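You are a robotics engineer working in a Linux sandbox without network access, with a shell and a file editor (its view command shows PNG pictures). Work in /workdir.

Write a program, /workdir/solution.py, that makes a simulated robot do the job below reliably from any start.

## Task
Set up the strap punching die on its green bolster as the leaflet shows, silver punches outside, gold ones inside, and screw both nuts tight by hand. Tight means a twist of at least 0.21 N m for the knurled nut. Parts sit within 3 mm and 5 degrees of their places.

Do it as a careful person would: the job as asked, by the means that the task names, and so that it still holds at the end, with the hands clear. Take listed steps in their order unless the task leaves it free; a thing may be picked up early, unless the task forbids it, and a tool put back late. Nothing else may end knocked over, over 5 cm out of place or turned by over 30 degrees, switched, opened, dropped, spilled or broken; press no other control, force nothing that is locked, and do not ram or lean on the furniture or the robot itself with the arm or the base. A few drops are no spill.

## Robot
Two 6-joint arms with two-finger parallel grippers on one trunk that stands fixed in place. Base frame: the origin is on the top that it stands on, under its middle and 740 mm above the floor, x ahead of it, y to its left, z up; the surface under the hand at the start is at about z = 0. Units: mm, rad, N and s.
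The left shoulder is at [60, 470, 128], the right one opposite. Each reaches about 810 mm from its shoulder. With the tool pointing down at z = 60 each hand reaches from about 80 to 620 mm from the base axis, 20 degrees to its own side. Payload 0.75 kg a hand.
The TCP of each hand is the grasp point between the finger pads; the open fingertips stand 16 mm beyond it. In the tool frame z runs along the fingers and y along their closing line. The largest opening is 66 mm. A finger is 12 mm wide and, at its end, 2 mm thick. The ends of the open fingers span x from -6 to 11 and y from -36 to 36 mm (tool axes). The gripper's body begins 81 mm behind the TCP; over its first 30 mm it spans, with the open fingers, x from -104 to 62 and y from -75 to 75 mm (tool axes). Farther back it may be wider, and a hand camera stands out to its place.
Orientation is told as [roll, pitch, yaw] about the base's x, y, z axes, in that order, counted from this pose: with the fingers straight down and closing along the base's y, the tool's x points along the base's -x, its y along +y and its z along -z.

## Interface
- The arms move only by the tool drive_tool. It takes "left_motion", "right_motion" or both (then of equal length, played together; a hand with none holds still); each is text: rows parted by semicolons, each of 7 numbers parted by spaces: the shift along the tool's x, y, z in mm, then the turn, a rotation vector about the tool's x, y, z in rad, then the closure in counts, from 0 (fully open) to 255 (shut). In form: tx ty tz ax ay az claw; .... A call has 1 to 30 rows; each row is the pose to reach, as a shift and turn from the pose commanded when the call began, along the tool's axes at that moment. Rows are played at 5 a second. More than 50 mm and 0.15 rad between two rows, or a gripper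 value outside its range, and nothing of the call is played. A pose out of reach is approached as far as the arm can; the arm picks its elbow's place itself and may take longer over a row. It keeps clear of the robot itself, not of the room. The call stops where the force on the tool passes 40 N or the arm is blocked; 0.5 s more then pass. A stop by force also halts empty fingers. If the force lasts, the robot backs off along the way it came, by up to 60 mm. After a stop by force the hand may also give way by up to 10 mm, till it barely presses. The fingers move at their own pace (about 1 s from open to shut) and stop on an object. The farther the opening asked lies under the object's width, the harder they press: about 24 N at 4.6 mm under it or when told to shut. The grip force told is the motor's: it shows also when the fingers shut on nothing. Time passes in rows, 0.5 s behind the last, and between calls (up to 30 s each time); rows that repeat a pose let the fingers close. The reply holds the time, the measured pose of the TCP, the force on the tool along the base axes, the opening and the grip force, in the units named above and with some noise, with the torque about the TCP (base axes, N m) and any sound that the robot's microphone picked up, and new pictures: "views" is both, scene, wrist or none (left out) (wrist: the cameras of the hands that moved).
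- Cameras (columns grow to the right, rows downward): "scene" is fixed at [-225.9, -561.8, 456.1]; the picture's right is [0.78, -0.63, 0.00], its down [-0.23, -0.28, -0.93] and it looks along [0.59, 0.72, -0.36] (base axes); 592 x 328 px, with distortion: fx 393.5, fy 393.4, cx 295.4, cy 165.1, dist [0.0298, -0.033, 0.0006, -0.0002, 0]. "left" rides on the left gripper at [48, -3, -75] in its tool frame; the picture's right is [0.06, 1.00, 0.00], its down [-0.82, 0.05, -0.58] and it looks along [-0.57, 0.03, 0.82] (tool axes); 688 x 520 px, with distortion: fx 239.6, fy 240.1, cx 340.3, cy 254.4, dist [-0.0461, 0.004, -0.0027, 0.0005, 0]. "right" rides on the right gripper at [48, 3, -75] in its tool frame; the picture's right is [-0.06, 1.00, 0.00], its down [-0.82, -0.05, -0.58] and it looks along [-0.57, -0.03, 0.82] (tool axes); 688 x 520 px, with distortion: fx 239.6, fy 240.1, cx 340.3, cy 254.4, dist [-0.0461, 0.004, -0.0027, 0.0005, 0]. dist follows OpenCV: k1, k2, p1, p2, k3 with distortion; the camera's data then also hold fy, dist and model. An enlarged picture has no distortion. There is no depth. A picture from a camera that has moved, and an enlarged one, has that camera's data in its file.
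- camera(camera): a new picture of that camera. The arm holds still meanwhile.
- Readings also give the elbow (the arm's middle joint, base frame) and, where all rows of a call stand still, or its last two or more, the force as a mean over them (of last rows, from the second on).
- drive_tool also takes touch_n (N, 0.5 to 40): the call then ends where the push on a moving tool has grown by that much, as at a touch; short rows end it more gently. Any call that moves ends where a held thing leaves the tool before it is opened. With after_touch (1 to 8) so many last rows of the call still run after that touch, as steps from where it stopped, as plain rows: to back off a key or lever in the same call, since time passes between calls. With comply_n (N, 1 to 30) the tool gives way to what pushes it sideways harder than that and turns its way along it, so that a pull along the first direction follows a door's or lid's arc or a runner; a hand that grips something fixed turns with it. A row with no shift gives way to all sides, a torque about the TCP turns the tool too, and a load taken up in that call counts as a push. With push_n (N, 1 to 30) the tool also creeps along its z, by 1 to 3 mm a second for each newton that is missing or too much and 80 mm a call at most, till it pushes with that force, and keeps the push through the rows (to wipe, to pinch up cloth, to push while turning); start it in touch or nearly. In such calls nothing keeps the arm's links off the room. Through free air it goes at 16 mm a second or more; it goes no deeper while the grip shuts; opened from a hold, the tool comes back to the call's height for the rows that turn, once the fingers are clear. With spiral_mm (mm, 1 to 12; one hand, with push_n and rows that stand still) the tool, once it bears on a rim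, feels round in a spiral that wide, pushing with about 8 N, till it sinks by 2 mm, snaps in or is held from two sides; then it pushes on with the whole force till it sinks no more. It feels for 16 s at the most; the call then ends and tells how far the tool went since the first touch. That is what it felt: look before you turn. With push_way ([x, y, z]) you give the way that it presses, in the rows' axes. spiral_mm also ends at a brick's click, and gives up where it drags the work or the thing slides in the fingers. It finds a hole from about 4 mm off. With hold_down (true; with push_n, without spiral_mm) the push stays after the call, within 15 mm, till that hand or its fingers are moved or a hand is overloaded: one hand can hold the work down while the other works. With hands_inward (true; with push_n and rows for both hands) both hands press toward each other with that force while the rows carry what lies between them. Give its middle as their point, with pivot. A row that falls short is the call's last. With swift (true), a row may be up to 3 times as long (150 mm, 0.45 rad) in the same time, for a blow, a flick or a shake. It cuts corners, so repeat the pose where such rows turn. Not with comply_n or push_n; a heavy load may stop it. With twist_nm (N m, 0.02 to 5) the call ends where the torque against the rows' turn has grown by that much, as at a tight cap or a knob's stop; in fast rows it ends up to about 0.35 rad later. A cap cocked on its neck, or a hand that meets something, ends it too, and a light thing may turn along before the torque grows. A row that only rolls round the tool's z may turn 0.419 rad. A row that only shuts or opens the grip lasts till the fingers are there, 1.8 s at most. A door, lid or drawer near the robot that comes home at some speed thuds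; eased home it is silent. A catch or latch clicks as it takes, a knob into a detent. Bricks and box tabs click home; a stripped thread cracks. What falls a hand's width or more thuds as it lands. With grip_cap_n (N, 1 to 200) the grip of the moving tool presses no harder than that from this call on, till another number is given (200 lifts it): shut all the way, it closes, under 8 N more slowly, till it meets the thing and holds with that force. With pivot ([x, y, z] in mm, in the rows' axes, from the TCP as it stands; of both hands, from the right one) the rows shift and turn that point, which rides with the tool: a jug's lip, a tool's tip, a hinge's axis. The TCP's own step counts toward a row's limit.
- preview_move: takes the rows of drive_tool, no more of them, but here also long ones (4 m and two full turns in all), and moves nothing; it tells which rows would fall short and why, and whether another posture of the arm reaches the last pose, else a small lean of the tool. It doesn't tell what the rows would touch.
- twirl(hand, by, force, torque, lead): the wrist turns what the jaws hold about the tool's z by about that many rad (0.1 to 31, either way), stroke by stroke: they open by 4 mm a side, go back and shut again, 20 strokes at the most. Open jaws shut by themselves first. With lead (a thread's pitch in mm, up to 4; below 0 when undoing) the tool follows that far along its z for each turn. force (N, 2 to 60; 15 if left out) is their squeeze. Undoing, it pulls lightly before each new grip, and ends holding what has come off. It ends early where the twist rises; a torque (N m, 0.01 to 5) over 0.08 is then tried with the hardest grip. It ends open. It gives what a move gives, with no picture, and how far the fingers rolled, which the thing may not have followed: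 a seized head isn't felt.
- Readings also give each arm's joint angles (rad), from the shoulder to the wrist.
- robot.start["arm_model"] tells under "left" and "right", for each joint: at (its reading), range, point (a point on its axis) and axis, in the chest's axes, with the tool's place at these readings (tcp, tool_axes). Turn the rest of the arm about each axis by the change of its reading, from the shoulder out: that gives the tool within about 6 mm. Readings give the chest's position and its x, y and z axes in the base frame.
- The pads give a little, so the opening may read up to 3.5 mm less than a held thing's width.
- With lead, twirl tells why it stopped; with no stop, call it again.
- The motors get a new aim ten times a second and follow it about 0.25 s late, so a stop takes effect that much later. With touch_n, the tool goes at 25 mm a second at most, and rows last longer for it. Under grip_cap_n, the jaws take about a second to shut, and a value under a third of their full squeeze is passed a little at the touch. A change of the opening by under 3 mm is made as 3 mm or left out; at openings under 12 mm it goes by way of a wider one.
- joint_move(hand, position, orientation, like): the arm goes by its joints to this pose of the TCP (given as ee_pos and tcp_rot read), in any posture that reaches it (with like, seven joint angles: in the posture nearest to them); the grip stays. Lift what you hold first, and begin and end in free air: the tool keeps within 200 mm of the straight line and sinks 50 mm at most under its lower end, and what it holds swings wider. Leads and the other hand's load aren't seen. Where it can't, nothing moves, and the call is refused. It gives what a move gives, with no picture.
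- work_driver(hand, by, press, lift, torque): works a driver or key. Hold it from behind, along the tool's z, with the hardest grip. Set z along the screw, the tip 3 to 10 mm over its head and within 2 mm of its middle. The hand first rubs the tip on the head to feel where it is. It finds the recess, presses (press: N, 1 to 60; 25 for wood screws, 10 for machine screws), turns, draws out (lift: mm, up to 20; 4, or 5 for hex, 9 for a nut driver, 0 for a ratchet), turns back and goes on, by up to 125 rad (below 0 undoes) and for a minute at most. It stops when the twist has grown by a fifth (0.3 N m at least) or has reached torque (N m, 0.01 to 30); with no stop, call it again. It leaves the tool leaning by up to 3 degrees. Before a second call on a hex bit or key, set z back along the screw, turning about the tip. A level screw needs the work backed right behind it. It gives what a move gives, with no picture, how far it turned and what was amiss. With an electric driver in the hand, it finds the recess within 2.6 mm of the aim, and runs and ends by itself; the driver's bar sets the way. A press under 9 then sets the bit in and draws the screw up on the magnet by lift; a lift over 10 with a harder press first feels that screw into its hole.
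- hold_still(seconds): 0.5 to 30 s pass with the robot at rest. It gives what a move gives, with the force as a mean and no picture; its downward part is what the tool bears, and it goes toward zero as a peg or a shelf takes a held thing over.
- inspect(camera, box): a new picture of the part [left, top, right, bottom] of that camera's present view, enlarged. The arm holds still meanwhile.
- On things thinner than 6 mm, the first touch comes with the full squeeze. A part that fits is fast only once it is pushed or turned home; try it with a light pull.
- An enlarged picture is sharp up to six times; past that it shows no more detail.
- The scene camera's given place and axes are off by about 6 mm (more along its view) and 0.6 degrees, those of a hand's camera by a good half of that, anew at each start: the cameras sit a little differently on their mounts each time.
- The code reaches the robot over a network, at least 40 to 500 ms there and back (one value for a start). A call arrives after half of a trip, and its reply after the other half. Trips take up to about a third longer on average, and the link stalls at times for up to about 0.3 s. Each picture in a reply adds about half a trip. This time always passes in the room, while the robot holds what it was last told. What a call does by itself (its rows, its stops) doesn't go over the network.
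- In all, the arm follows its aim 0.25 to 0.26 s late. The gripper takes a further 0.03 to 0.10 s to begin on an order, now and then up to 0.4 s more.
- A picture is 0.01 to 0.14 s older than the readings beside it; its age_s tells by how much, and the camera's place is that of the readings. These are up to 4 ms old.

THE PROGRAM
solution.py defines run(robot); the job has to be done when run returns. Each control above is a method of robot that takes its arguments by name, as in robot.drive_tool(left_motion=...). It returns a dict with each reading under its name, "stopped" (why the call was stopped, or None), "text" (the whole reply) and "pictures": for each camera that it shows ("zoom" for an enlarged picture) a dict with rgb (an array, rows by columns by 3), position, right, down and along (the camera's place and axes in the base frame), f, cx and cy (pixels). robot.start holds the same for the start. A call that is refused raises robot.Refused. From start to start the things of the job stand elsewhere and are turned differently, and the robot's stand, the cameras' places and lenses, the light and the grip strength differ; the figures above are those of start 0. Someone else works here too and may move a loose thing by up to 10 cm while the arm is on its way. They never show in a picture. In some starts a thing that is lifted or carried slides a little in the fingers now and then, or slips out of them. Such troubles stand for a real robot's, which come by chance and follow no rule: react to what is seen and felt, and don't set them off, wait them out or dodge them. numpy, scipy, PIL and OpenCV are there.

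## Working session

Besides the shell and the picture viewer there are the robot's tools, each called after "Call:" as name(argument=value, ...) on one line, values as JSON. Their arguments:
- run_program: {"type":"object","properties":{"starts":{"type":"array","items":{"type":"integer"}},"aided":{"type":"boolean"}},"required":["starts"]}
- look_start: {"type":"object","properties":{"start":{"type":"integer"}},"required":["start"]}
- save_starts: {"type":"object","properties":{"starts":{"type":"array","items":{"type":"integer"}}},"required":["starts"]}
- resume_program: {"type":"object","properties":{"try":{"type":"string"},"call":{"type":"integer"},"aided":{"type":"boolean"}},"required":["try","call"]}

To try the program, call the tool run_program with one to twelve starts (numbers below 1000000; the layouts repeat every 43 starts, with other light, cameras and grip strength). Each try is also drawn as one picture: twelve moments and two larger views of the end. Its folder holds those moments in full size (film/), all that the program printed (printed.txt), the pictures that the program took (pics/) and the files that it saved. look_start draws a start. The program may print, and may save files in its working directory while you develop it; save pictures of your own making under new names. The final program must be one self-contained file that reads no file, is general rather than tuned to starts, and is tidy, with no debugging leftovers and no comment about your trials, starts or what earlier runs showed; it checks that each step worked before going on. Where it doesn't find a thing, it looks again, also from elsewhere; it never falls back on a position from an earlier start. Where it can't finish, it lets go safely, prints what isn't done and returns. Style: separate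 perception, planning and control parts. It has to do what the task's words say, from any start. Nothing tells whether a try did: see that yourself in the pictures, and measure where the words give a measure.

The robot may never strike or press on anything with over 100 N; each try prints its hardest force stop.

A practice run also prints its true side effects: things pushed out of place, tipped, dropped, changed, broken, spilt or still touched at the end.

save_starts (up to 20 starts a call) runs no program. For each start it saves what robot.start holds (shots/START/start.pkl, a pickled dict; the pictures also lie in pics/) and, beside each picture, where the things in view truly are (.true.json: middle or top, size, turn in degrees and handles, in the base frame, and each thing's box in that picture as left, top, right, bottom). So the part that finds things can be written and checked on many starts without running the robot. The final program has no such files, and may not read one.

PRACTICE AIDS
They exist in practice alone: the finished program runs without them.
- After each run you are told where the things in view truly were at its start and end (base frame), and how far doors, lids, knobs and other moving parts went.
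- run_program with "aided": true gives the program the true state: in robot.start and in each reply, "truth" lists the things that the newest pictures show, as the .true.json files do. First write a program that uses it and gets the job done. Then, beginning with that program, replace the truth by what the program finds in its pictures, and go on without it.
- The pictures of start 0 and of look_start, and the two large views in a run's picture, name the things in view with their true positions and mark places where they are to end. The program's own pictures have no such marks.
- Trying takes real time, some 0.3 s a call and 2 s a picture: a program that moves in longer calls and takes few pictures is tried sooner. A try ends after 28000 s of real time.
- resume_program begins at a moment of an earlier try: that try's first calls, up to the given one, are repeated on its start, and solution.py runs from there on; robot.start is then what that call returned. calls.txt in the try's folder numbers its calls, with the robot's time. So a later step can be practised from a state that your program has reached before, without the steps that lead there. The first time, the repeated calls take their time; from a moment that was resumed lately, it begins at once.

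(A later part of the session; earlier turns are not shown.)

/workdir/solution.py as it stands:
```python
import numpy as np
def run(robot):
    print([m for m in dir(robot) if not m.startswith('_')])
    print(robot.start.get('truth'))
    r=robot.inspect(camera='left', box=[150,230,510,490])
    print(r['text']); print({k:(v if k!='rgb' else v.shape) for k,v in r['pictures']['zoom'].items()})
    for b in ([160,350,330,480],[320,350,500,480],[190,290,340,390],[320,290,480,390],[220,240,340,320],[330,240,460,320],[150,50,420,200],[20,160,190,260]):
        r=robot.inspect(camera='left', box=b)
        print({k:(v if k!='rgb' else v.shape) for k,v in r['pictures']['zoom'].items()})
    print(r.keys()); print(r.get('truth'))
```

View /tmp/b.png

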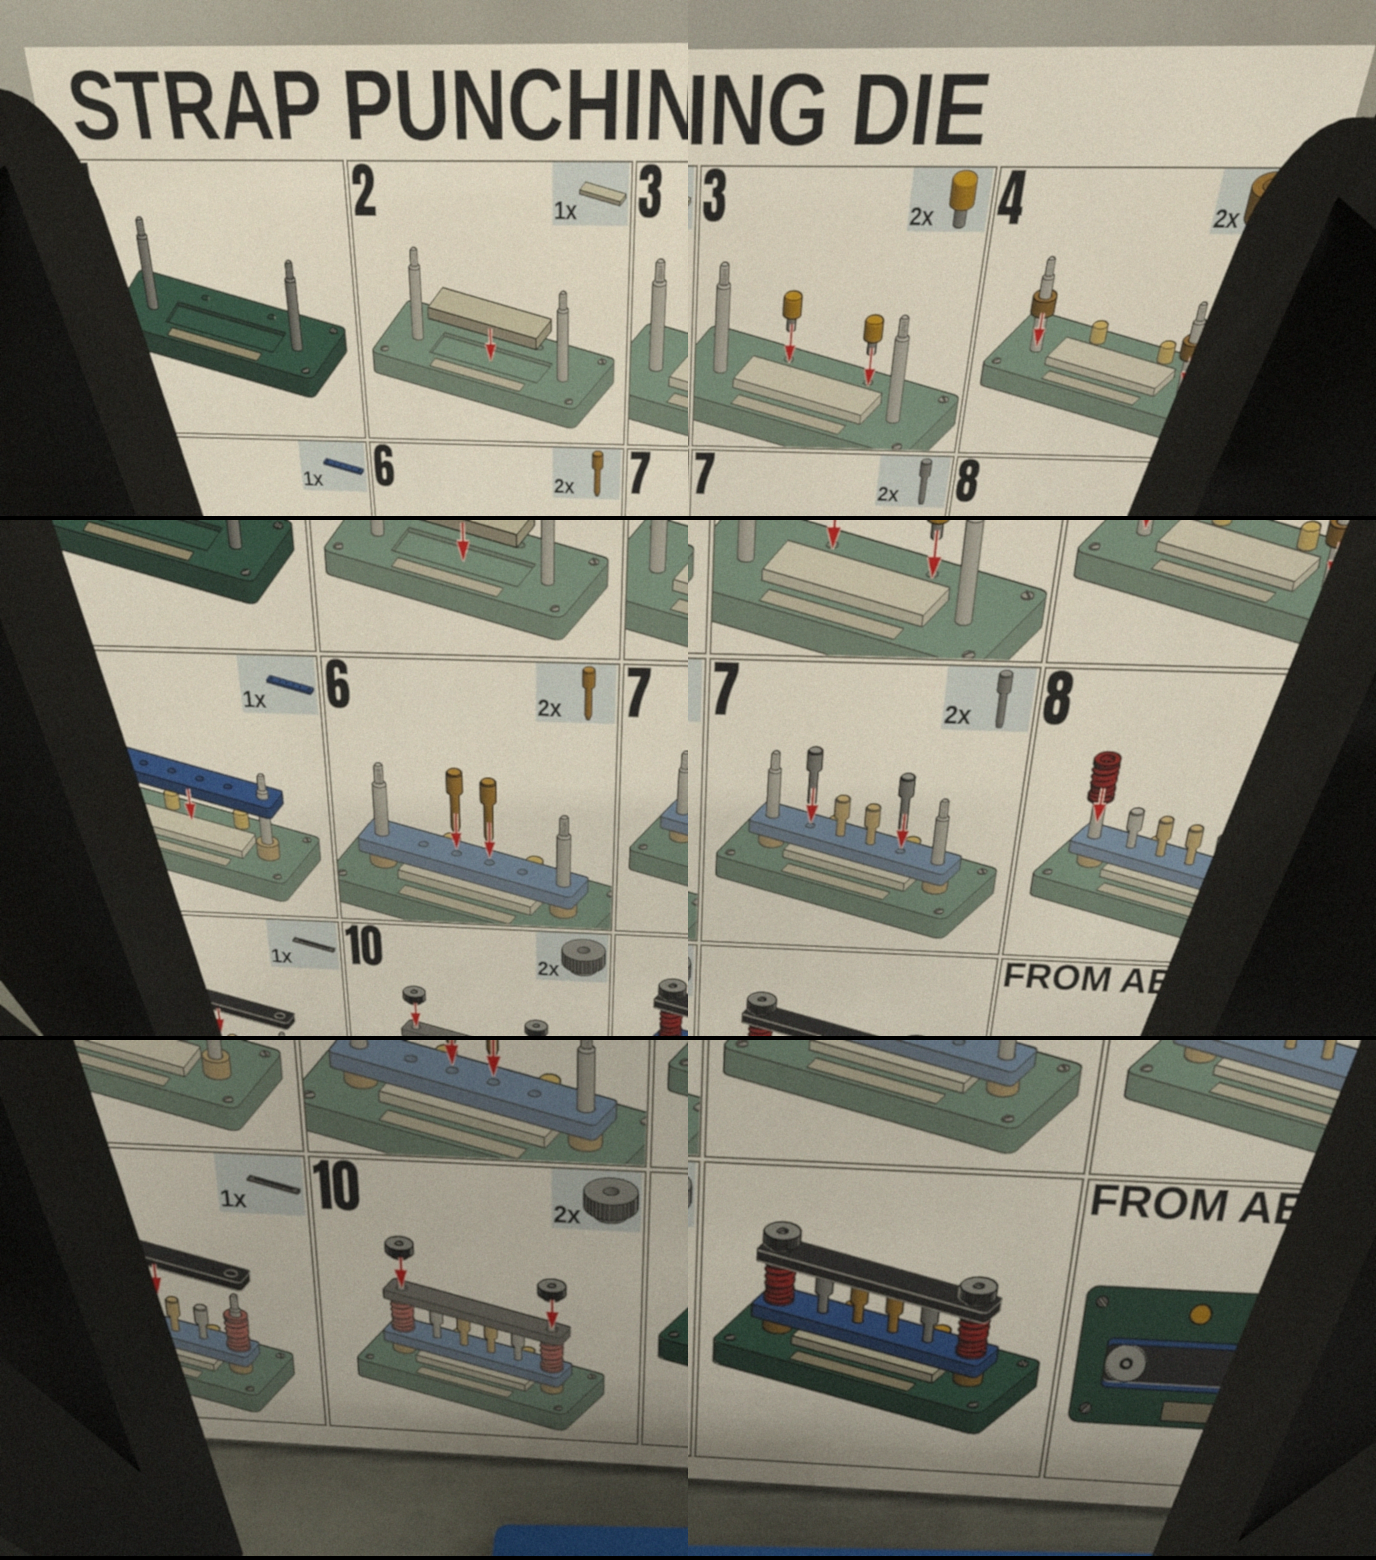

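View /tmp/c.png

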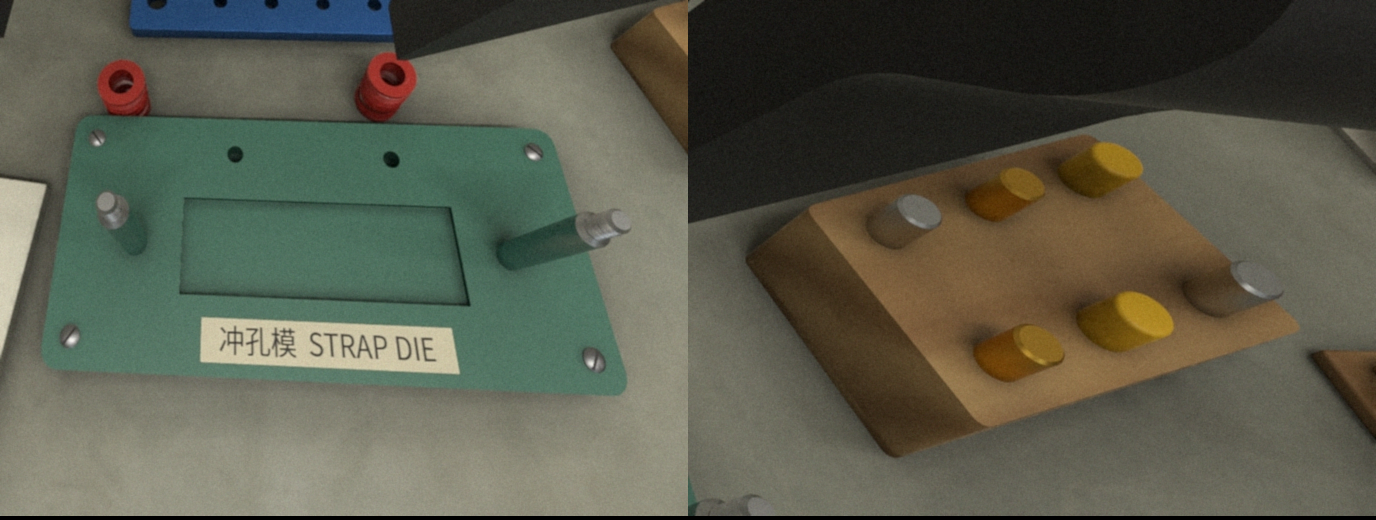

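View /workdir/runs/003_start0/film.png

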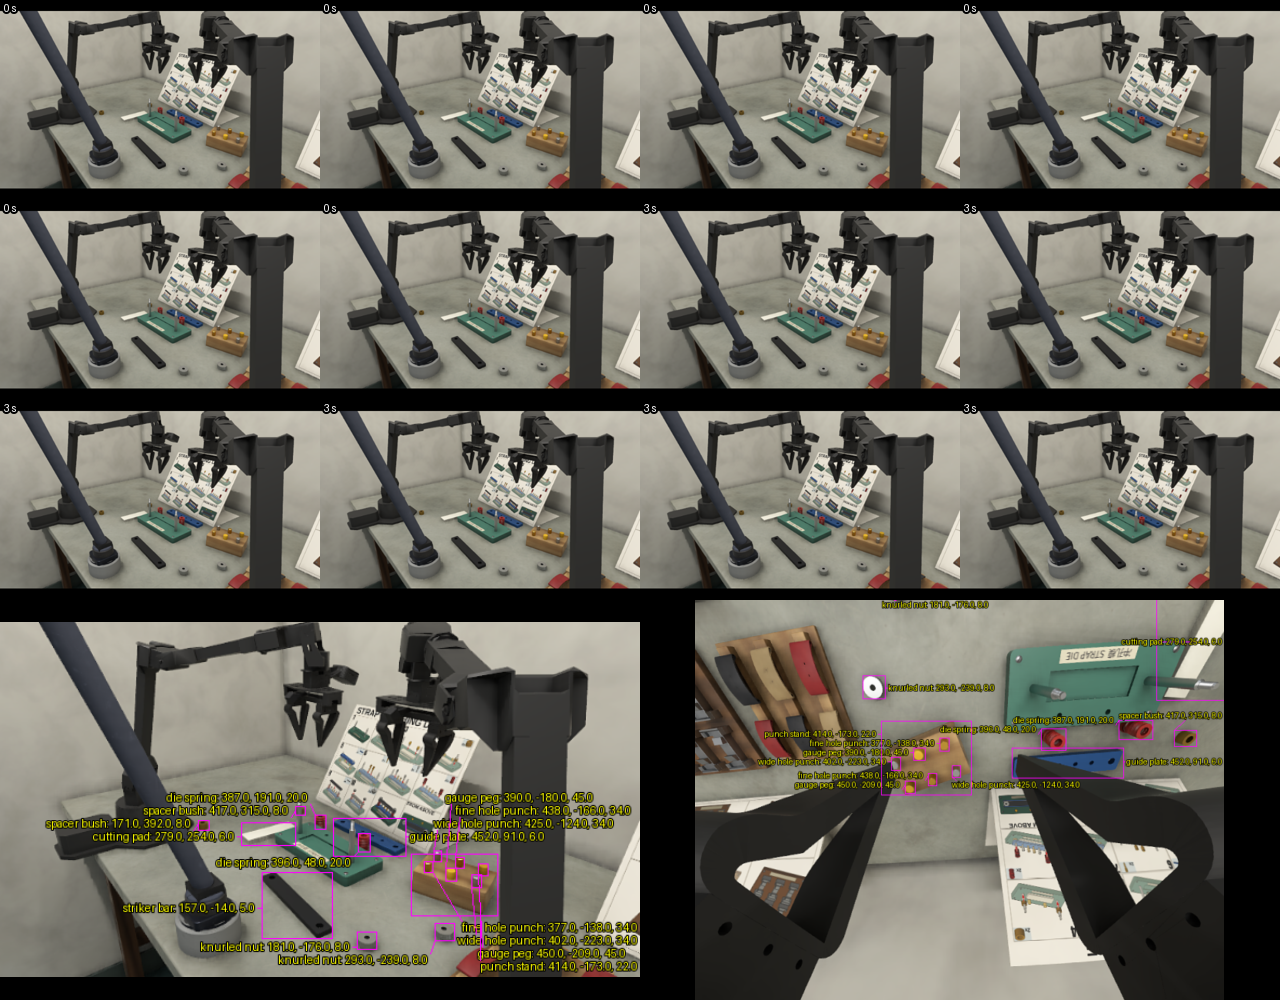

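```bash
cd /workdir; mkdir -p dev; cat > dev/lay.py <<'E'
import json,glob,numpy as np,cv2,pickle
def truth(i):
    out=[]
    for c in ('scene','left','right'):
        for t in json.load(open(f'/workdir/shots/{i}/pics/000_{c}.true.json'))['things']:
            if not any(o['name']==t['name'] and o['centre']==t['centre'] for o in out): out.append(t)
    return out
if __name__=='__main__':
    from collections import defaultdict
    D=defaultdict(list)
    for i in range(40):
        T=truth(i)
        s=pickle.load(open(f'shots/{i}/start.pkl','rb'))
        print(i,len(T),s['left_ee_pos'],s['right_ee_pos'],s['chest position'],s['arm_model']['left']['point'][1],round(s['pictures']['left']['f']),s['pictures']['left']['rgb'].shape,[ (t['centre'],t['yaw']) for t in T if t['name']=='punch stand'])
        for t in T: D[t['name']].append(t['centre']+t['size']+[t['yaw']])
    for k,v in D.items():
        v=np.array(v);print(k,len(v),v.min(0),v.max(0))
E
python3 dev/lay.py
```

```text
0 16 [322.3, 143.9, 260.7] [330.8, -120.7, 260.8] [-0.1, -0.0, 128.0] [60.0, 470.0, 0.0] 240 (520, 688, 3) [([414.0, -173.0, 22.0], -74.0)]
1 16 [318.5, 152.2, 261.1] [330.3, -124.9, 260.6] [0.1, 0.1, 128.0] [60.0, 470.0, 0.0] 240 (520, 688, 3) [([441.0, -256.0, 22.0], -95.0)]
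2 16 [335.5, 108.9, 260.4] [320.8, -147.9, 260.9] [-0.2, -0.1, 127.9] [60.0, 470.0, 0.0] 240 (520, 688, 3) [([298.0, -181.0, 22.0], -98.0)]
3 16 [343.7, 78.5, 260.4] [339.2, -244.2, 261.9] [-0.2, 0.1, 127.9] [60.0, 470.0, 0.0] 240 (520, 688, 3) [([267.0, -275.0, 22.0], -75.0)]
4 16 [351.8, 269.5, 261.9] [287.9, -26.5, 260.3] [0.1, 0.0, 128.1] [60.0, 470.0, 0.0] 240 (520, 688, 3) [([300.0, -218.0, 22.0], -83.0)]
5 16 [302.5, 182.5, 261.8] [286.1, -37.4, 259.8] [-0.2, -0.1, 128.1] [60.0, 470.0, 0.0] 240 (520, 688, 3) [([327.0, -218.0, 22.0], -90.0)]
6 16 [335.5, 108.6, 260.6] [297.3, -190.1, 261.6] [-0.0, 0.1, 128.0] [60.0, 470.0, 0.0] 240 (520, 688, 3) [([373.0, -330.0, 22.0], -50.0)]
7 16 [307.2, 174.6, 289.0] [339.4, -96.7, 260.2] [0.1, 0.2, 128.0] [60.0, 470.0, 0.0] 240 (520, 688, 3) [([334.0, -250.0, 22.0], -83.0)]
8 16 [287.4, 23.3, 260.0] [366.5, -359.6, 301.5] [-0.0, -0.1, 128.1] [60.0, 470.0, 0.0] 240 (520, 688, 3) [([339.0, -365.0, 22.0], -109.0)]
9 16 [300.4, 470.6, 306.4] [295.4, -296.3, 311.5] [0.0, 0.1, 128.1] [60.0, 470.0, 0.0] 240 (520, 688, 3) [([282.0, -386.0, 22.0], -101.0)]
10 16 [320.4, 148.1, 261.0] [327.4, -131.3, 260.7] [-0.1, 0.0, 128.0] [60.0, 470.0, 0.0] 240 (520, 688, 3) [([296.0, -237.0, 22.0], -74.0)]
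11 16 [338.8, 97.3, 260.4] [305.7, -177.1, 261.7] [-0.2, 0.1, 128.0] [60.0, 470.0, 0.0] 240 (520, 688, 3) [([328.0, -211.0, 22.0], -116.0)]
12 16 [301.2, 184.6, 261.8] [340.3, -92.3, 259.9] [-0.1, -0.2, 128.0] [60.0, 470.0, 0.0] 240 (520, 688, 3) [([308.0, -165.0, 22.0], -97.0)]
13 16 [317.3, 155.9, 292.8] [272.9, -93.6, 289.5] [0.0, 0.0, 127.9] [60.0, 470.0, 0.0] 240 (520, 688, 3) [([329.0, -184.0, 22.0], -81.0)]
14 16 [328.7, 258.7, 261.8] [339.8, -94.9, 260.4] [-0.0, -0.0, 128.1] [60.0, 470.0, 0.0] 240 (520, 688, 3) [([392.0, -244.0, 22.0], -104.0)]
15 16 [278.7, 311.9, 361.3] [287.1, -30.8, 260.3] [0.1, -0.1, 128.2] [60.0, 470.0, 0.0] 240 (520, 688, 3) [([410.0, -145.0, 22.0], -75.0)]
16 16 [286.5, 34.4, 259.9] [277.1, -219.7, 327.3] [-0.1, 0.1, 128.1] [60.0, 470.0, 0.0] 240 (520, 688, 3) [([348.0, -330.0, 22.0], -93.0)]
17 16 [276.1, 85.5, 298.3] [342.7, -238.6, 261.8] [0.1, 0.0, 128.0] [60.0, 470.0, 0.0] 240 (520, 688, 3) [([333.0, -276.0, 22.0], -80.0)]
18 16 [322.9, 141.9, 261.1] [317.8, -153.6, 261.4] [0.1, 0.0, 127.9] [60.0, 470.0, 0.0] 240 (520, 688, 3) [([331.0, -206.0, 22.0], -89.0)]
19 16 [300.8, 470.1, 325.0] [289.8, -301.2, 341.5] [-0.1, 0.1, 128.0] [60.0, 470.0, 0.0] 240 (520, 688, 3) [([288.0, -271.0, 22.0], -73.0)]
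20 16 [302.6, 182.6, 261.4] [333.7, -114.5, 260.7] [0.1, -0.2, 128.1] [60.0, 470.0, 0.0] 240 (520, 688, 3) [([347.0, -283.0, 22.0], -85.0)]
21 16 [317.6, 154.1, 261.5] [261.5, -122.2, 299.3] [-0.0, 0.0, 127.9] [60.0, 470.0, 0.0] 240 (520, 688, 3) [([339.0, -273.0, 22.0], -108.0)]
22 16 [274.0, 89.4, 290.9] [316.7, -155.1, 260.9] [-0.1, -0.1, 128.1] [60.0, 470.0, 0.0] 240 (520, 688, 3) [([326.0, -241.0, 22.0], -89.0)]
23 16 [308.6, 282.7, 339.2] [285.5, -45.4, 260.2] [0.1, 0.2, 128.0] [60.0, 470.0, 0.0] 240 (520, 688, 3) [([427.0, -109.0, 22.0], -99.0)]
24 16 [311.8, 166.2, 261.5] [284.6, -48.7, 260.0] [0.1, 0.0, 128.1] [60.0, 470.0, 0.0] 240 (520, 688, 3) [([342.0, -219.0, 22.0], -103.0)]
25 16 [306.9, 174.9, 261.5] [339.2, -96.7, 260.1] [-0.2, -0.0, 128.0] [60.0, 470.0, 0.0] 240 (520, 688, 3) [([294.0, -233.0, 22.0], -85.0)]
26 16 [271.4, 318.8, 357.6] [300.3, -469.9, 325.0] [0.1, 0.1, 128.0] [60.0, 470.0, 0.0] 240 (520, 688, 3) []
27 16 [319.2, 269.3, 300.5] [340.0, -94.6, 260.0] [-0.0, 0.1, 128.0] [60.0, 470.0, 0.0] 240 (520, 688, 3) [([322.0, -186.0, 22.0], -96.0)]
28 16 [343.5, 80.9, 260.3] [307.6, -172.8, 261.7] [0.0, 0.1, 128.0] [60.0, 470.0, 0.0] 240 (520, 688, 3) [([292.0, -216.0, 22.0], -63.0)]
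29 16 [342.8, 238.2, 261.3] [347.1, -64.9, 260.0] [0.1, 0.1, 128.0] [60.0, 470.0, 0.0] 240 (520, 688, 3) [([269.0, -230.0, 22.0], -85.0)]
30 16 [312.1, 164.9, 261.5] [337.6, -103.0, 260.4] [0.0, 0.0, 128.0] [60.0, 470.0, 0.0] 240 (520, 688, 3) [([428.0, -157.0, 22.0], -94.0)]
31 16 [331.3, 121.3, 261.3] [261.6, -122.8, 291.4] [0.2, 0.1, 128.0] [60.0, 470.0, 0.0] 240 (520, 688, 3) [([325.0, -252.0, 22.0], -85.0)]
32 16 [317.9, 153.3, 260.9] [258.9, -127.6, 303.7] [0.0, -0.1, 127.9] [60.0, 470.0, 0.0] 240 (520, 688, 3) [([327.0, -204.0, 22.0], -90.0)]
33 16 [270.0, 102.0, 286.4] [335.5, -109.0, 260.4] [0.1, 0.1, 127.9] [60.0, 470.0, 0.0] 240 (520, 688, 3) [([438.0, -145.0, 22.0], -91.0)]
34 16 [299.5, 187.9, 282.1] [330.3, -124.6, 260.7] [0.0, 0.0, 128.2] [60.0, 470.0, 0.0] 240 (520, 688, 3) [([292.0, -207.0, 22.0], -78.0)]
35 16 [259.7, 126.9, 303.6] [265.9, -112.5, 300.7] [-0.1, 0.0, 128.0] [60.0, 470.0, 0.0] 240 (520, 688, 3) [([340.0, -225.0, 22.0], -88.0)]
36 16 [333.3, 115.6, 260.6] [315.2, -158.2, 261.4] [0.1, -0.0, 128.0] [60.0, 470.0, 0.0] 240 (520, 688, 3) [([344.0, -287.0, 22.0], -88.0)]
37 16 [292.7, 437.2, 263.0] [300.6, -469.7, 325.2] [0.1, -0.0, 128.1] [60.0, 470.0, 0.0] 240 (520, 688, 3) []
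38 16 [342.6, 239.3, 262.0] [285.2, -48.1, 259.9] [-0.1, -0.1, 128.0] [60.0, 470.0, 0.0] 240 (520, 688, 3) [([326.0, -240.0, 22.0], -91.0)]
39 16 [332.8, 116.0, 260.7] [320.0, -149.0, 286.8] [0.1, 0.1, 128.0] [60.0, 470.0, 0.0] 240 (520, 688, 3) [([332.0, -241.0, 22.0], -126.0)]
cutting pad 40 [  25. -137.    6.  130.   40.   12. -171.] [510. 391.   6. 130.  40.  12. 177.]
guide plate 40 [ 142.  -42.    6.  208.   40.   12. -177.] [507. 412.   6. 208.  40.  12. 156.]
striker bar 39 [ 151. -333.    5.  208.   30.   10. -149.] [481. 142.   5. 208.  30.  10. 113.]
wide hole punch 80 [ 222. -425.   34.   14.   14.   57. -126.] [470.  46.  34.  14.  14.  57. -50.]
fine hole punch 80 [ 205. -391.   34.   14.   14.   57. -126.] [466.  36.  34.  14.  14.  57. -50.]
gauge peg 80 [ 214. -434.   45.   16.   16.   30. -126.] [463.  -7.  45.  16.  16.  30. -50.]
spacer bush 77 [  64. -141.    8.   24.   24.   16. -173.] [551. 541.   8.  24.  24.  16. 179.]
die spring 80 [  78. -146.   20.   25.   25.   40. -174.] [513. 432.  20.  25.  25.  40. 173.]
knurled nut 74 [  47. -415.    8.   30.   30.   15. -178.] [310.  51.   8.  30.  30.  15. 172.]
punch stand 38 [ 267. -386.   22.  132.   84.   44. -126.] [ 441. -109.   22.  132.   84.   44.  -50.]
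slotted loop 8 [ 260. -520.   24.   66.   29.   12.   -2.] [ 350. -340.   24.   66.   29.   12.    1.]
leaflet 4 [606. -97. 133. 420. 193. 265. -94.] [621.  33. 133. 420. 193. 265. -89.]
```

```bash
cd /workdir; cat > dev/top.py <<'E'
import sys; sys.path.insert(0,'dev')
from lay import *
def proj(p,P):
    d=P-p['position']; x=d@p['right'];y=d@p['down'];z=d@p['along']
    z=np.where(z<1,1e-3,z)
    x=x/z;y=y/z
    k1,k2,p1,p2,k3=p.get('dist',[0]*5)
    r2=x*x+y*y; s=1+k1*r2+k2*r2*r2
    u=x*s+2*p1*x*y+p2*(r2+2*x*x); v=y*s+p1*(r2+2*y*y)+2*p2*x*y
    u=np.where(r2>5,1e3,u)
    return np.stack([u*p['f']+p['cx'],v*p.get('fy',p['f'])+p['cy']],-1)
S=2.5
xs=np.arange(650,-50,-S); ys=np.arange(600,-600,-S)
G=np.stack(np.meshgrid(xs,ys,indexing='ij')+(np.full((len(xs),len(ys)),15.),),-1)
def px(x,y): return (int((600-y)/S),int((650-x)/S))
tiles=[]
for i in range(40):
    s=pickle.load(open(f'shots/{i}/start.pkl','rb'))
    out=np.zeros(G.shape,np.uint8)
    for c in ('scene','right','left'):
        p=s['pictures'][c]; uv=proj(p,G).astype(np.float32)
        im=cv2.remap(p['rgb'],uv[...,0],uv[...,1],cv2.INTER_LINEAR)
        m=im.max(-1)>(0 if c=='scene' else 60)
        if c!='scene': m&=(uv[...,1]<260)
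        out[m]=im[m]
    out=np.ascontiguousarray(out[...,::-1])
    col={'cutting pad':(255,255,255),'guide plate':(255,80,0),'striker bar':(0,0,0),'spacer bush':(0,200,255),'die spring':(0,0,255),'knurled nut':(255,0,255),'punch stand':(0,120,200)}
    for t in truth(i):
        if t['name'] in col:
            a=np.radians(t['yaw']);u=np.array([np.cos(a),np.sin(a)])*t['size'][0]/2;v=np.array([-np.sin(a),np.cos(a)])*t['size'][1]/2;c=np.array(t['centre'][:2])
            cv2.polylines(out,[np.array([px(*(c+a*u+b*v)) for a,b in((1,1),(1,-1),(-1,-1),(-1,1))])],True,col[t['name']],2)
    for y in (470,-470): cv2.circle(out,px(60,y),int(100/S),(0,255,0),1)
    cv2.circle(out,px(0,0),int(45/S),(0,255,0),1)
    cv2.putText(out,str(i),(5,20),0,0.7,(0,255,255),2)
    tiles.append(out)
for k in range(2):
    cv2.imwrite(f'/tmp/t{k}.png',np.vstack([np.hstack(tiles[k*20+r*4:k*20+r*4+4]) for r in range(5)]))
E
python3 dev/top.py
```

```text
(no output)
```

View /tmp/t0.png

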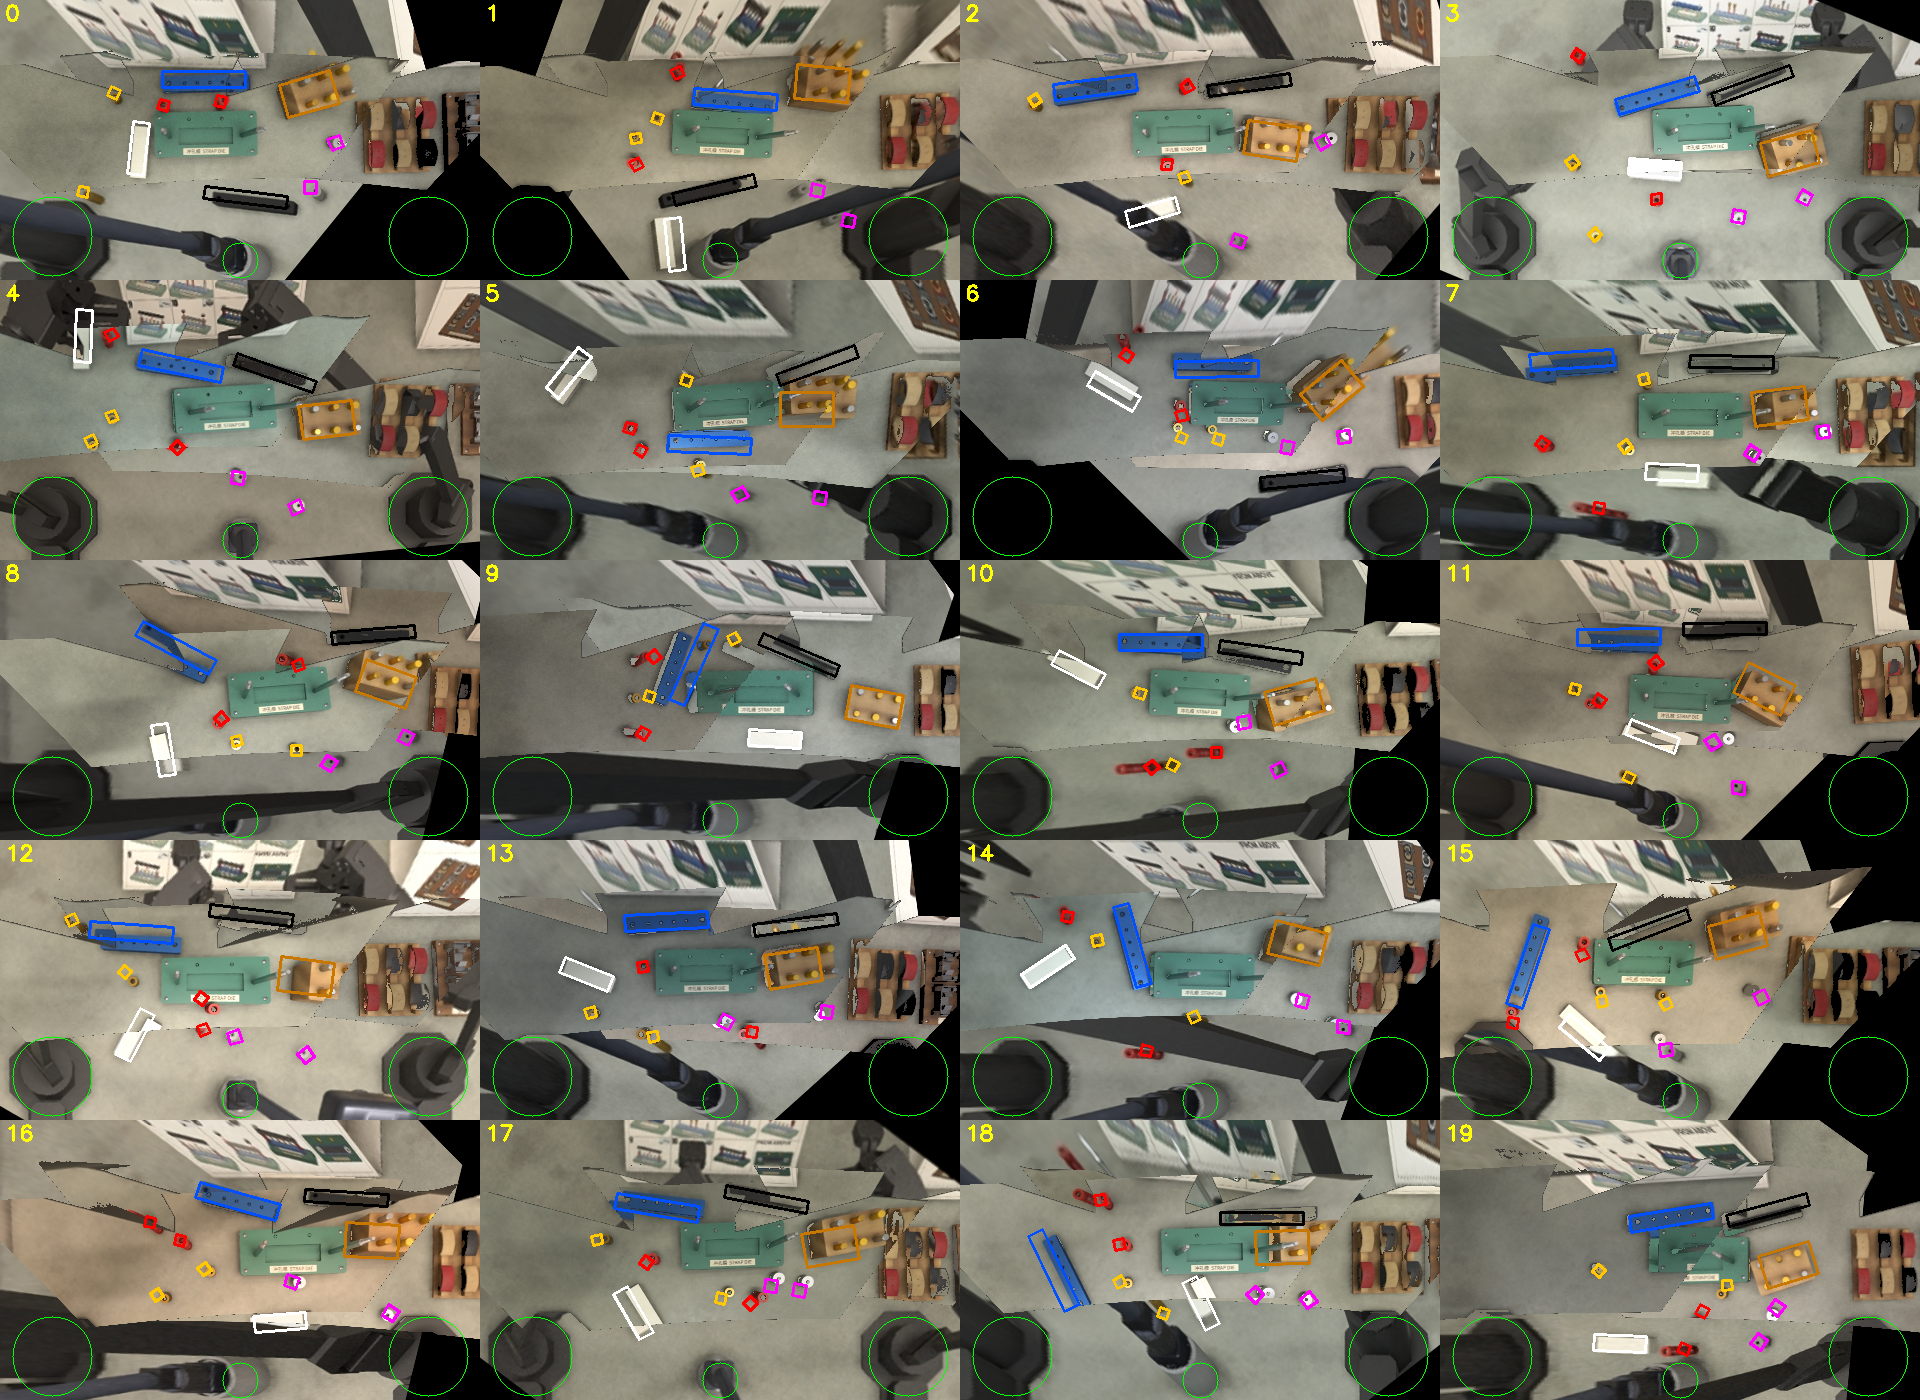

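View /tmp/t1.png

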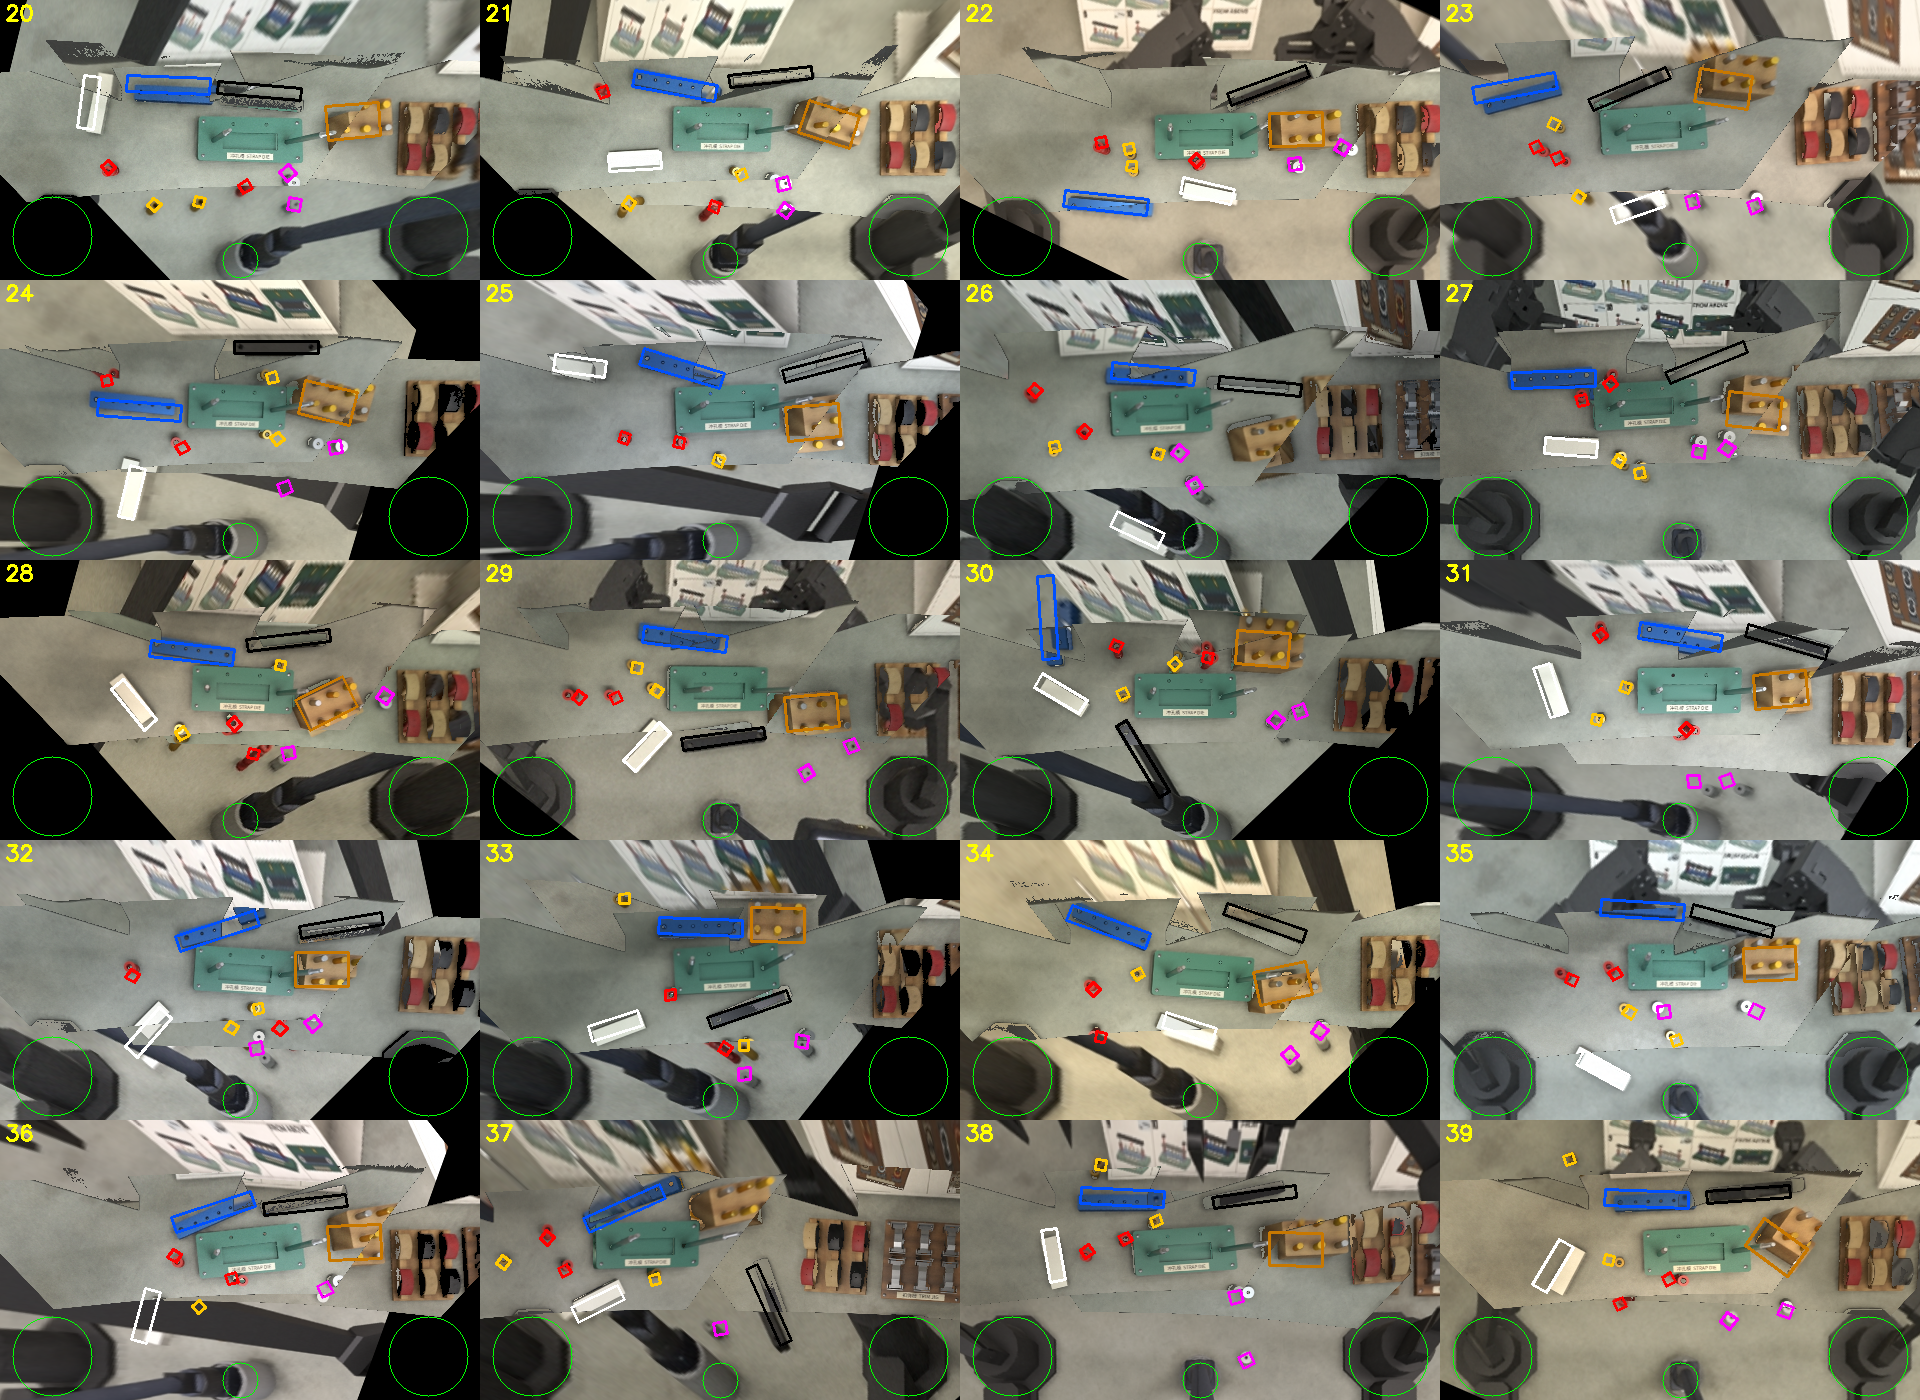

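```bash
cd /workdir; cat > dev/explib.py <<'E'
import numpy as np, pickle, time
from scipy.spatial.transform import Rotation as Ro
R0=np.diag([-1.,1,-1])
def rot(rpy): return Ro.from_euler('xyz',rpy).as_matrix()@R0
def rpy(R): return Ro.from_matrix(R@R0).as_euler('xyz')
class X:
    def __init__(s,robot):
        s.r=robot; s.last=robot.start; s.log=[]; s.claw={'left':0,'right':0}
        s.log.append(('start',{},s.strip(robot.start)))
    def strip(s,r):
        return r
    def call(s,name,**k):
        t=time.time()
        r=getattr(s.r,name)(**k)
        if 'left_ee_pos' in r or 'right_ee_pos' in r: s.last={**s.last,**r}
        s.log.append((name,k,r)); return r
    def pose(s,h): return np.array(s.last[h+'_ee_pos']),rot(s.last[h+'_tcp_rot'])
    def rel(s,h,d,w=(0,0,0),n=None,hold=0,claw=None,views='none',**k):
        p,R=s.pose(h); d=R.T@np.array(d,float); w=R.T@np.array(w,float)
        if claw is not None: s.claw[h]=claw
        n=n or int(max(1,np.ceil(np.linalg.norm(d)/35),np.ceil(np.linalg.norm(w)/0.14)))
        rows=[np.r_[d*min(1,(i+1)/n),w*min(1,(i+1)/n)] for i in range(n+hold)]
        return s.call('drive_tool',**{h+'_motion':';'.join(' '.join('%.4f'%v for v in r)+' %d'%s.claw[h] for r in rows)},views=views,**k)
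    def to(s,h,p,e,**k):
        p0,R=s.pose(h)
        return s.rel(h,np.array(p)-p0,Ro.from_matrix(rot(e)@R.T).as_rotvec(),**k)
    def show(s,h,t=''):
        l=s.last; print(t,l['clock'],l[h+'_ee_pos'],l[h+'_tcp_rot'],'F',l[h+'_force'],l[h+'_grip_width'],l[h+'_finger_force'],l[h+'_joint angles'],l['stopped'])
    def save(s): pickle.dump(s.log,open('log.pkl','wb'))
E
cat > dev/e1.py <<'E'
def run(robot):
    x=X(robot)
    r=x.call('joint_move',hand='right',position=[300,-400,280],orientation=[0,0,0]); print(r['text'])
    rng=np.random.default_rng(0)
    for h,sg in (('left',1),('right',-1)):
        for i in range(16):
            p=[rng.uniform(230,340),rng.uniform(10,200) if sg>0 else rng.uniform(-120,0),rng.uniform(160,230)]
            e=[rng.uniform(-.15,.15)+(-0.1*sg),rng.uniform(-.2,.3),rng.uniform(-1,1)+(0.6 if sg<0 else 0)]
            r=x.to(h,p,e,views='wrist')
            x.show(h,str(np.round(p,1))+str(np.round(e,3)))
        print(r['text'])
        x.to(h,[300,60*sg,160],[0,0,0],views='wrist'); x.show(h)
        for d in ([1,0,0],[-1,0,0],[0,1,0],[0,-1,0],[0,0,1],[0,0,-1]):
            for k in range(8):
                x.rel(h,np.array(d)*1.0); x.show(h,str(d))
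            x.call('camera',camera=h)
        r=x.call('joint_move',hand=h,position=[300,400*sg,280],orientation=[0,0,0]); x.show(h)
    x.save()
E
cat dev/explib.py dev/e1.py > solution.py
```

```text
(no output)
```

Call:
run_program(starts=[0])

```text
start 0: the program ran to its end; ended at 170 s after 145 calls; force stops 0; side effects: none; picture: runs/004_start0/film.png
truly, at the start (base frame, mm): cutting pad middle [279.0, 254.0, 6.0], turned -6.0 degrees; guide plate middle [452.0, 91.0, 6.0], turned -90.0 degrees; striker bar middle [157.0, -14.0, 5.0], turned 83.0 degrees; wide hole punch middle [425.0, -124.0, 34.0], turned -74.0 degrees; fine hole punch middle [438.0, -166.0, 34.0], turned -74.0 degrees; fine hole punch middle [377.0, -138.0, 34.0], turned -74.0 degrees; wide hole punch middle [402.0, -223.0, 34.0], turned -74.0 degrees; gauge peg middle [390.0, -180.0, 45.0], turned -74.0 degrees; spacer bush middle [171.0, 392.0, 8.0], turned 171.0 degrees; die spring middle [387.0, 191.0, 20.0], turned 164.0 degrees; gauge peg middle [450.0, -209.0, 45.0], turned -74.0 degrees; spacer bush middle [417.0, 315.0, 8.0], turned 66.0 degrees; die spring middle [396.0, 48.0, 20.0], turned -104.0 degrees; knurled nut middle [293.0, -239.0, 8.0], turned -160.0 degrees; knurled nut middle [181.0, -176.0, 8.0], turned 2.0 degrees; punch stand middle [414.0, -173.0, 22.0], turned -74.0 degrees
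truly, at the end (base frame, mm): cutting pad middle [279.0, 254.0, 6.0], turned -6.0 degrees; guide plate middle [452.0, 91.0, 6.0], turned -90.0 degrees; striker bar middle [157.0, -14.0, 5.0], turned 83.0 degrees; wide hole punch middle [425.0, -124.0, 34.0], turned -74.0 degrees; fine hole punch middle [438.0, -166.0, 34.0], turned -74.0 degrees; fine hole punch middle [377.0, -138.0, 34.0], turned -74.0 degrees; wide hole punch middle [402.0, -223.0, 34.0], turned -74.0 degrees; gauge peg middle [390.0, -180.0, 45.0], turned -74.0 degrees; spacer bush middle [171.0, 392.0, 8.0], turned 171.0 degrees; die spring middle [387.0, 191.0, 20.0], turned 164.0 degrees; gauge peg middle [450.0, -209.0, 45.0], turned -74.0 degrees; spacer bush middle [417.0, 315.0, 8.0], turned 66.0 degrees; die spring middle [396.0, 48.0, 20.0], turned -104.0 degrees; knurled nut middle [293.0, -239.0, 8.0], turned -160.0 degrees; knurled nut middle [181.0, -176.0, 8.0], turned 2.0 degrees; slotted loop middle [260.0, -380.0, 24.0], turned 1.0 degrees
[7.3, 13.8, 2.2] 66.0 0.1 [1.045, 0.436, 0.0, 1.211, -0.002, 1.508, 1.033] None
[0, 0, 1] 153.3 [299.8, -57.4, 152.3] [-0.012, 0.004, 0.013] F [4.5, 9.2, -1.1] 66.0 0.0 [1.045, 0.435, 0.0, 1.211, -0.002, 1.506, 1.033] None
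[0, 0, 1] 154.2 [299.8, -57.6, 152.5] [-0.012, 0.004, 0.013] F [2.9, 5.3, -3.1] 66.0 0.1 [1.045, 0.435, 0.0, 1.211, -0.002, 1.508, 1.033] None
[0, 0, 1] 155.1 [299.8, -57.6, 152.7] [-0.012, 0.004, 0.013] F [2.4, 6.6, -2.1] 66.0 0.2 [1.045, 0.435, 0.0, 1.211, -0.002, 1.508, 1.033] None
[0, 0, 1] 156.0 [299.3, -58.2, 153.0] [-0.016, 0.005, 0.012] F [0.8, 3.8, -4.5] 66.0 0.1 [1.045, 0.435, 0.0, 1.211, -0.002, 1.511, 1.033] None
[0, 0, 1] 156.9 [299.0, -58.7, 153.6] [-0.018, 0.007, 0.012] F [-0.4, 1.2, -5.7] 66.0 0.0 [1.045, 0.433, 0.0, 1.21, -0.002, 1.517, 1.033] None
[0, 0, 1] 157.8 [298.9, -58.8, 154.0] [-0.018, 0.007, 0.012] F [1.2, 2.0, -6.5] 66.0 0.0 [1.045, 0.433, 0.0, 1.21, -0.002, 1.518, 1.033] None
[0, 0, 1] 158.8 [299.5, -58.1, 157.4] [-0.014, 0.005, 0.012] F [-1.0, -1.0, -5.3] 66.0 0.1 [1.045, 0.433, 0.0, 1.199, -0.002, 1.525, 1.033] None
[0, 0, 1] 159.7 [299.4, -58.2, 157.9] [-0.016, 0.005, 0.012] F [-1.4, -0.8, -5.4] 66.0 0.0 [1.045, 0.433, 0.0, 1.199, -0.002, 1.527, 1.033] None
[0, 0, -1] 160.9 [299.4, -58.4, 158.1] [-0.014, 0.005, 0.011] F [2.4, 5.2, -1.6] 66.0 0.2 [1.045, 0.433, 0.0, 1.197, -0.002, 1.527, 1.033] None
[0, 0, -1] 161.8 [299.5, -58.3, 158.3] [-0.014, 0.004, 0.011] F [3.3, 7.0, 0.8] 66.0 0.0 [1.045, 0.431, 0.0, 1.197, -0.002, 1.525, 1.033] None
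[0, 0, -1] 162.7 [299.7, -57.9, 158.4] [-0.01, 0.003, 0.01] F [4.2, 8.6, 1.8] 66.0 0.1 [1.045, 0.431, 0.0, 1.197, -0.002, 1.524, 1.033] None
[0, 0, -1] 163.7 [299.9, -57.6, 158.0] [-0.009, 0.001, 0.01] F [5.5, 10.4, 2.0] 66.0 0.1 [1.045, 0.431, 0.0, 1.199, -0.002, 1.52, 1.033] None
[0, 0, -1] 164.6 [300.2, -57.7, 157.6] [-0.007, 0.002, 0.011] F [6.3, 11.7, 2.4] 66.0 0.0 [1.045, 0.431, 0.0, 1.203, -0.002, 1.517, 1.033] None
[0, 0, -1] 165.5 [300.3, -57.6, 157.5] [-0.007, 0.0, 0.011] F [6.3, 10.5, 2.9] 66.0 0.2 [1.045, 0.431, 0.0, 1.203, -0.002, 1.515, 1.033] None
[0, 0, -1] 166.4 [300.3, -57.4, 156.5] [-0.005, 0.0, 0.011] F [5.9, 10.2, 2.4] 66.0 0.1 [1.045, 0.429, 0.0, 1.206, -0.002, 1.511, 1.033] None
[0, 0, -1] 167.3 [300.3, -57.3, 156.4] [-0.005, 0.0, 0.011] F [5.7, 9.3, 3.6] 66.0 0.1 [1.045, 0.429, 0.0, 1.206, -0.002, 1.51, 1.033] None
 169.4 [303.0, -398.8, 276.1] [-0.005, 0.011, 0.002] F [7.4, 2.7, 3.5] 66.0 0.0 [0.286, -0.332, 0.0, 1.752, -0.002, 1.733, 0.283] None
```

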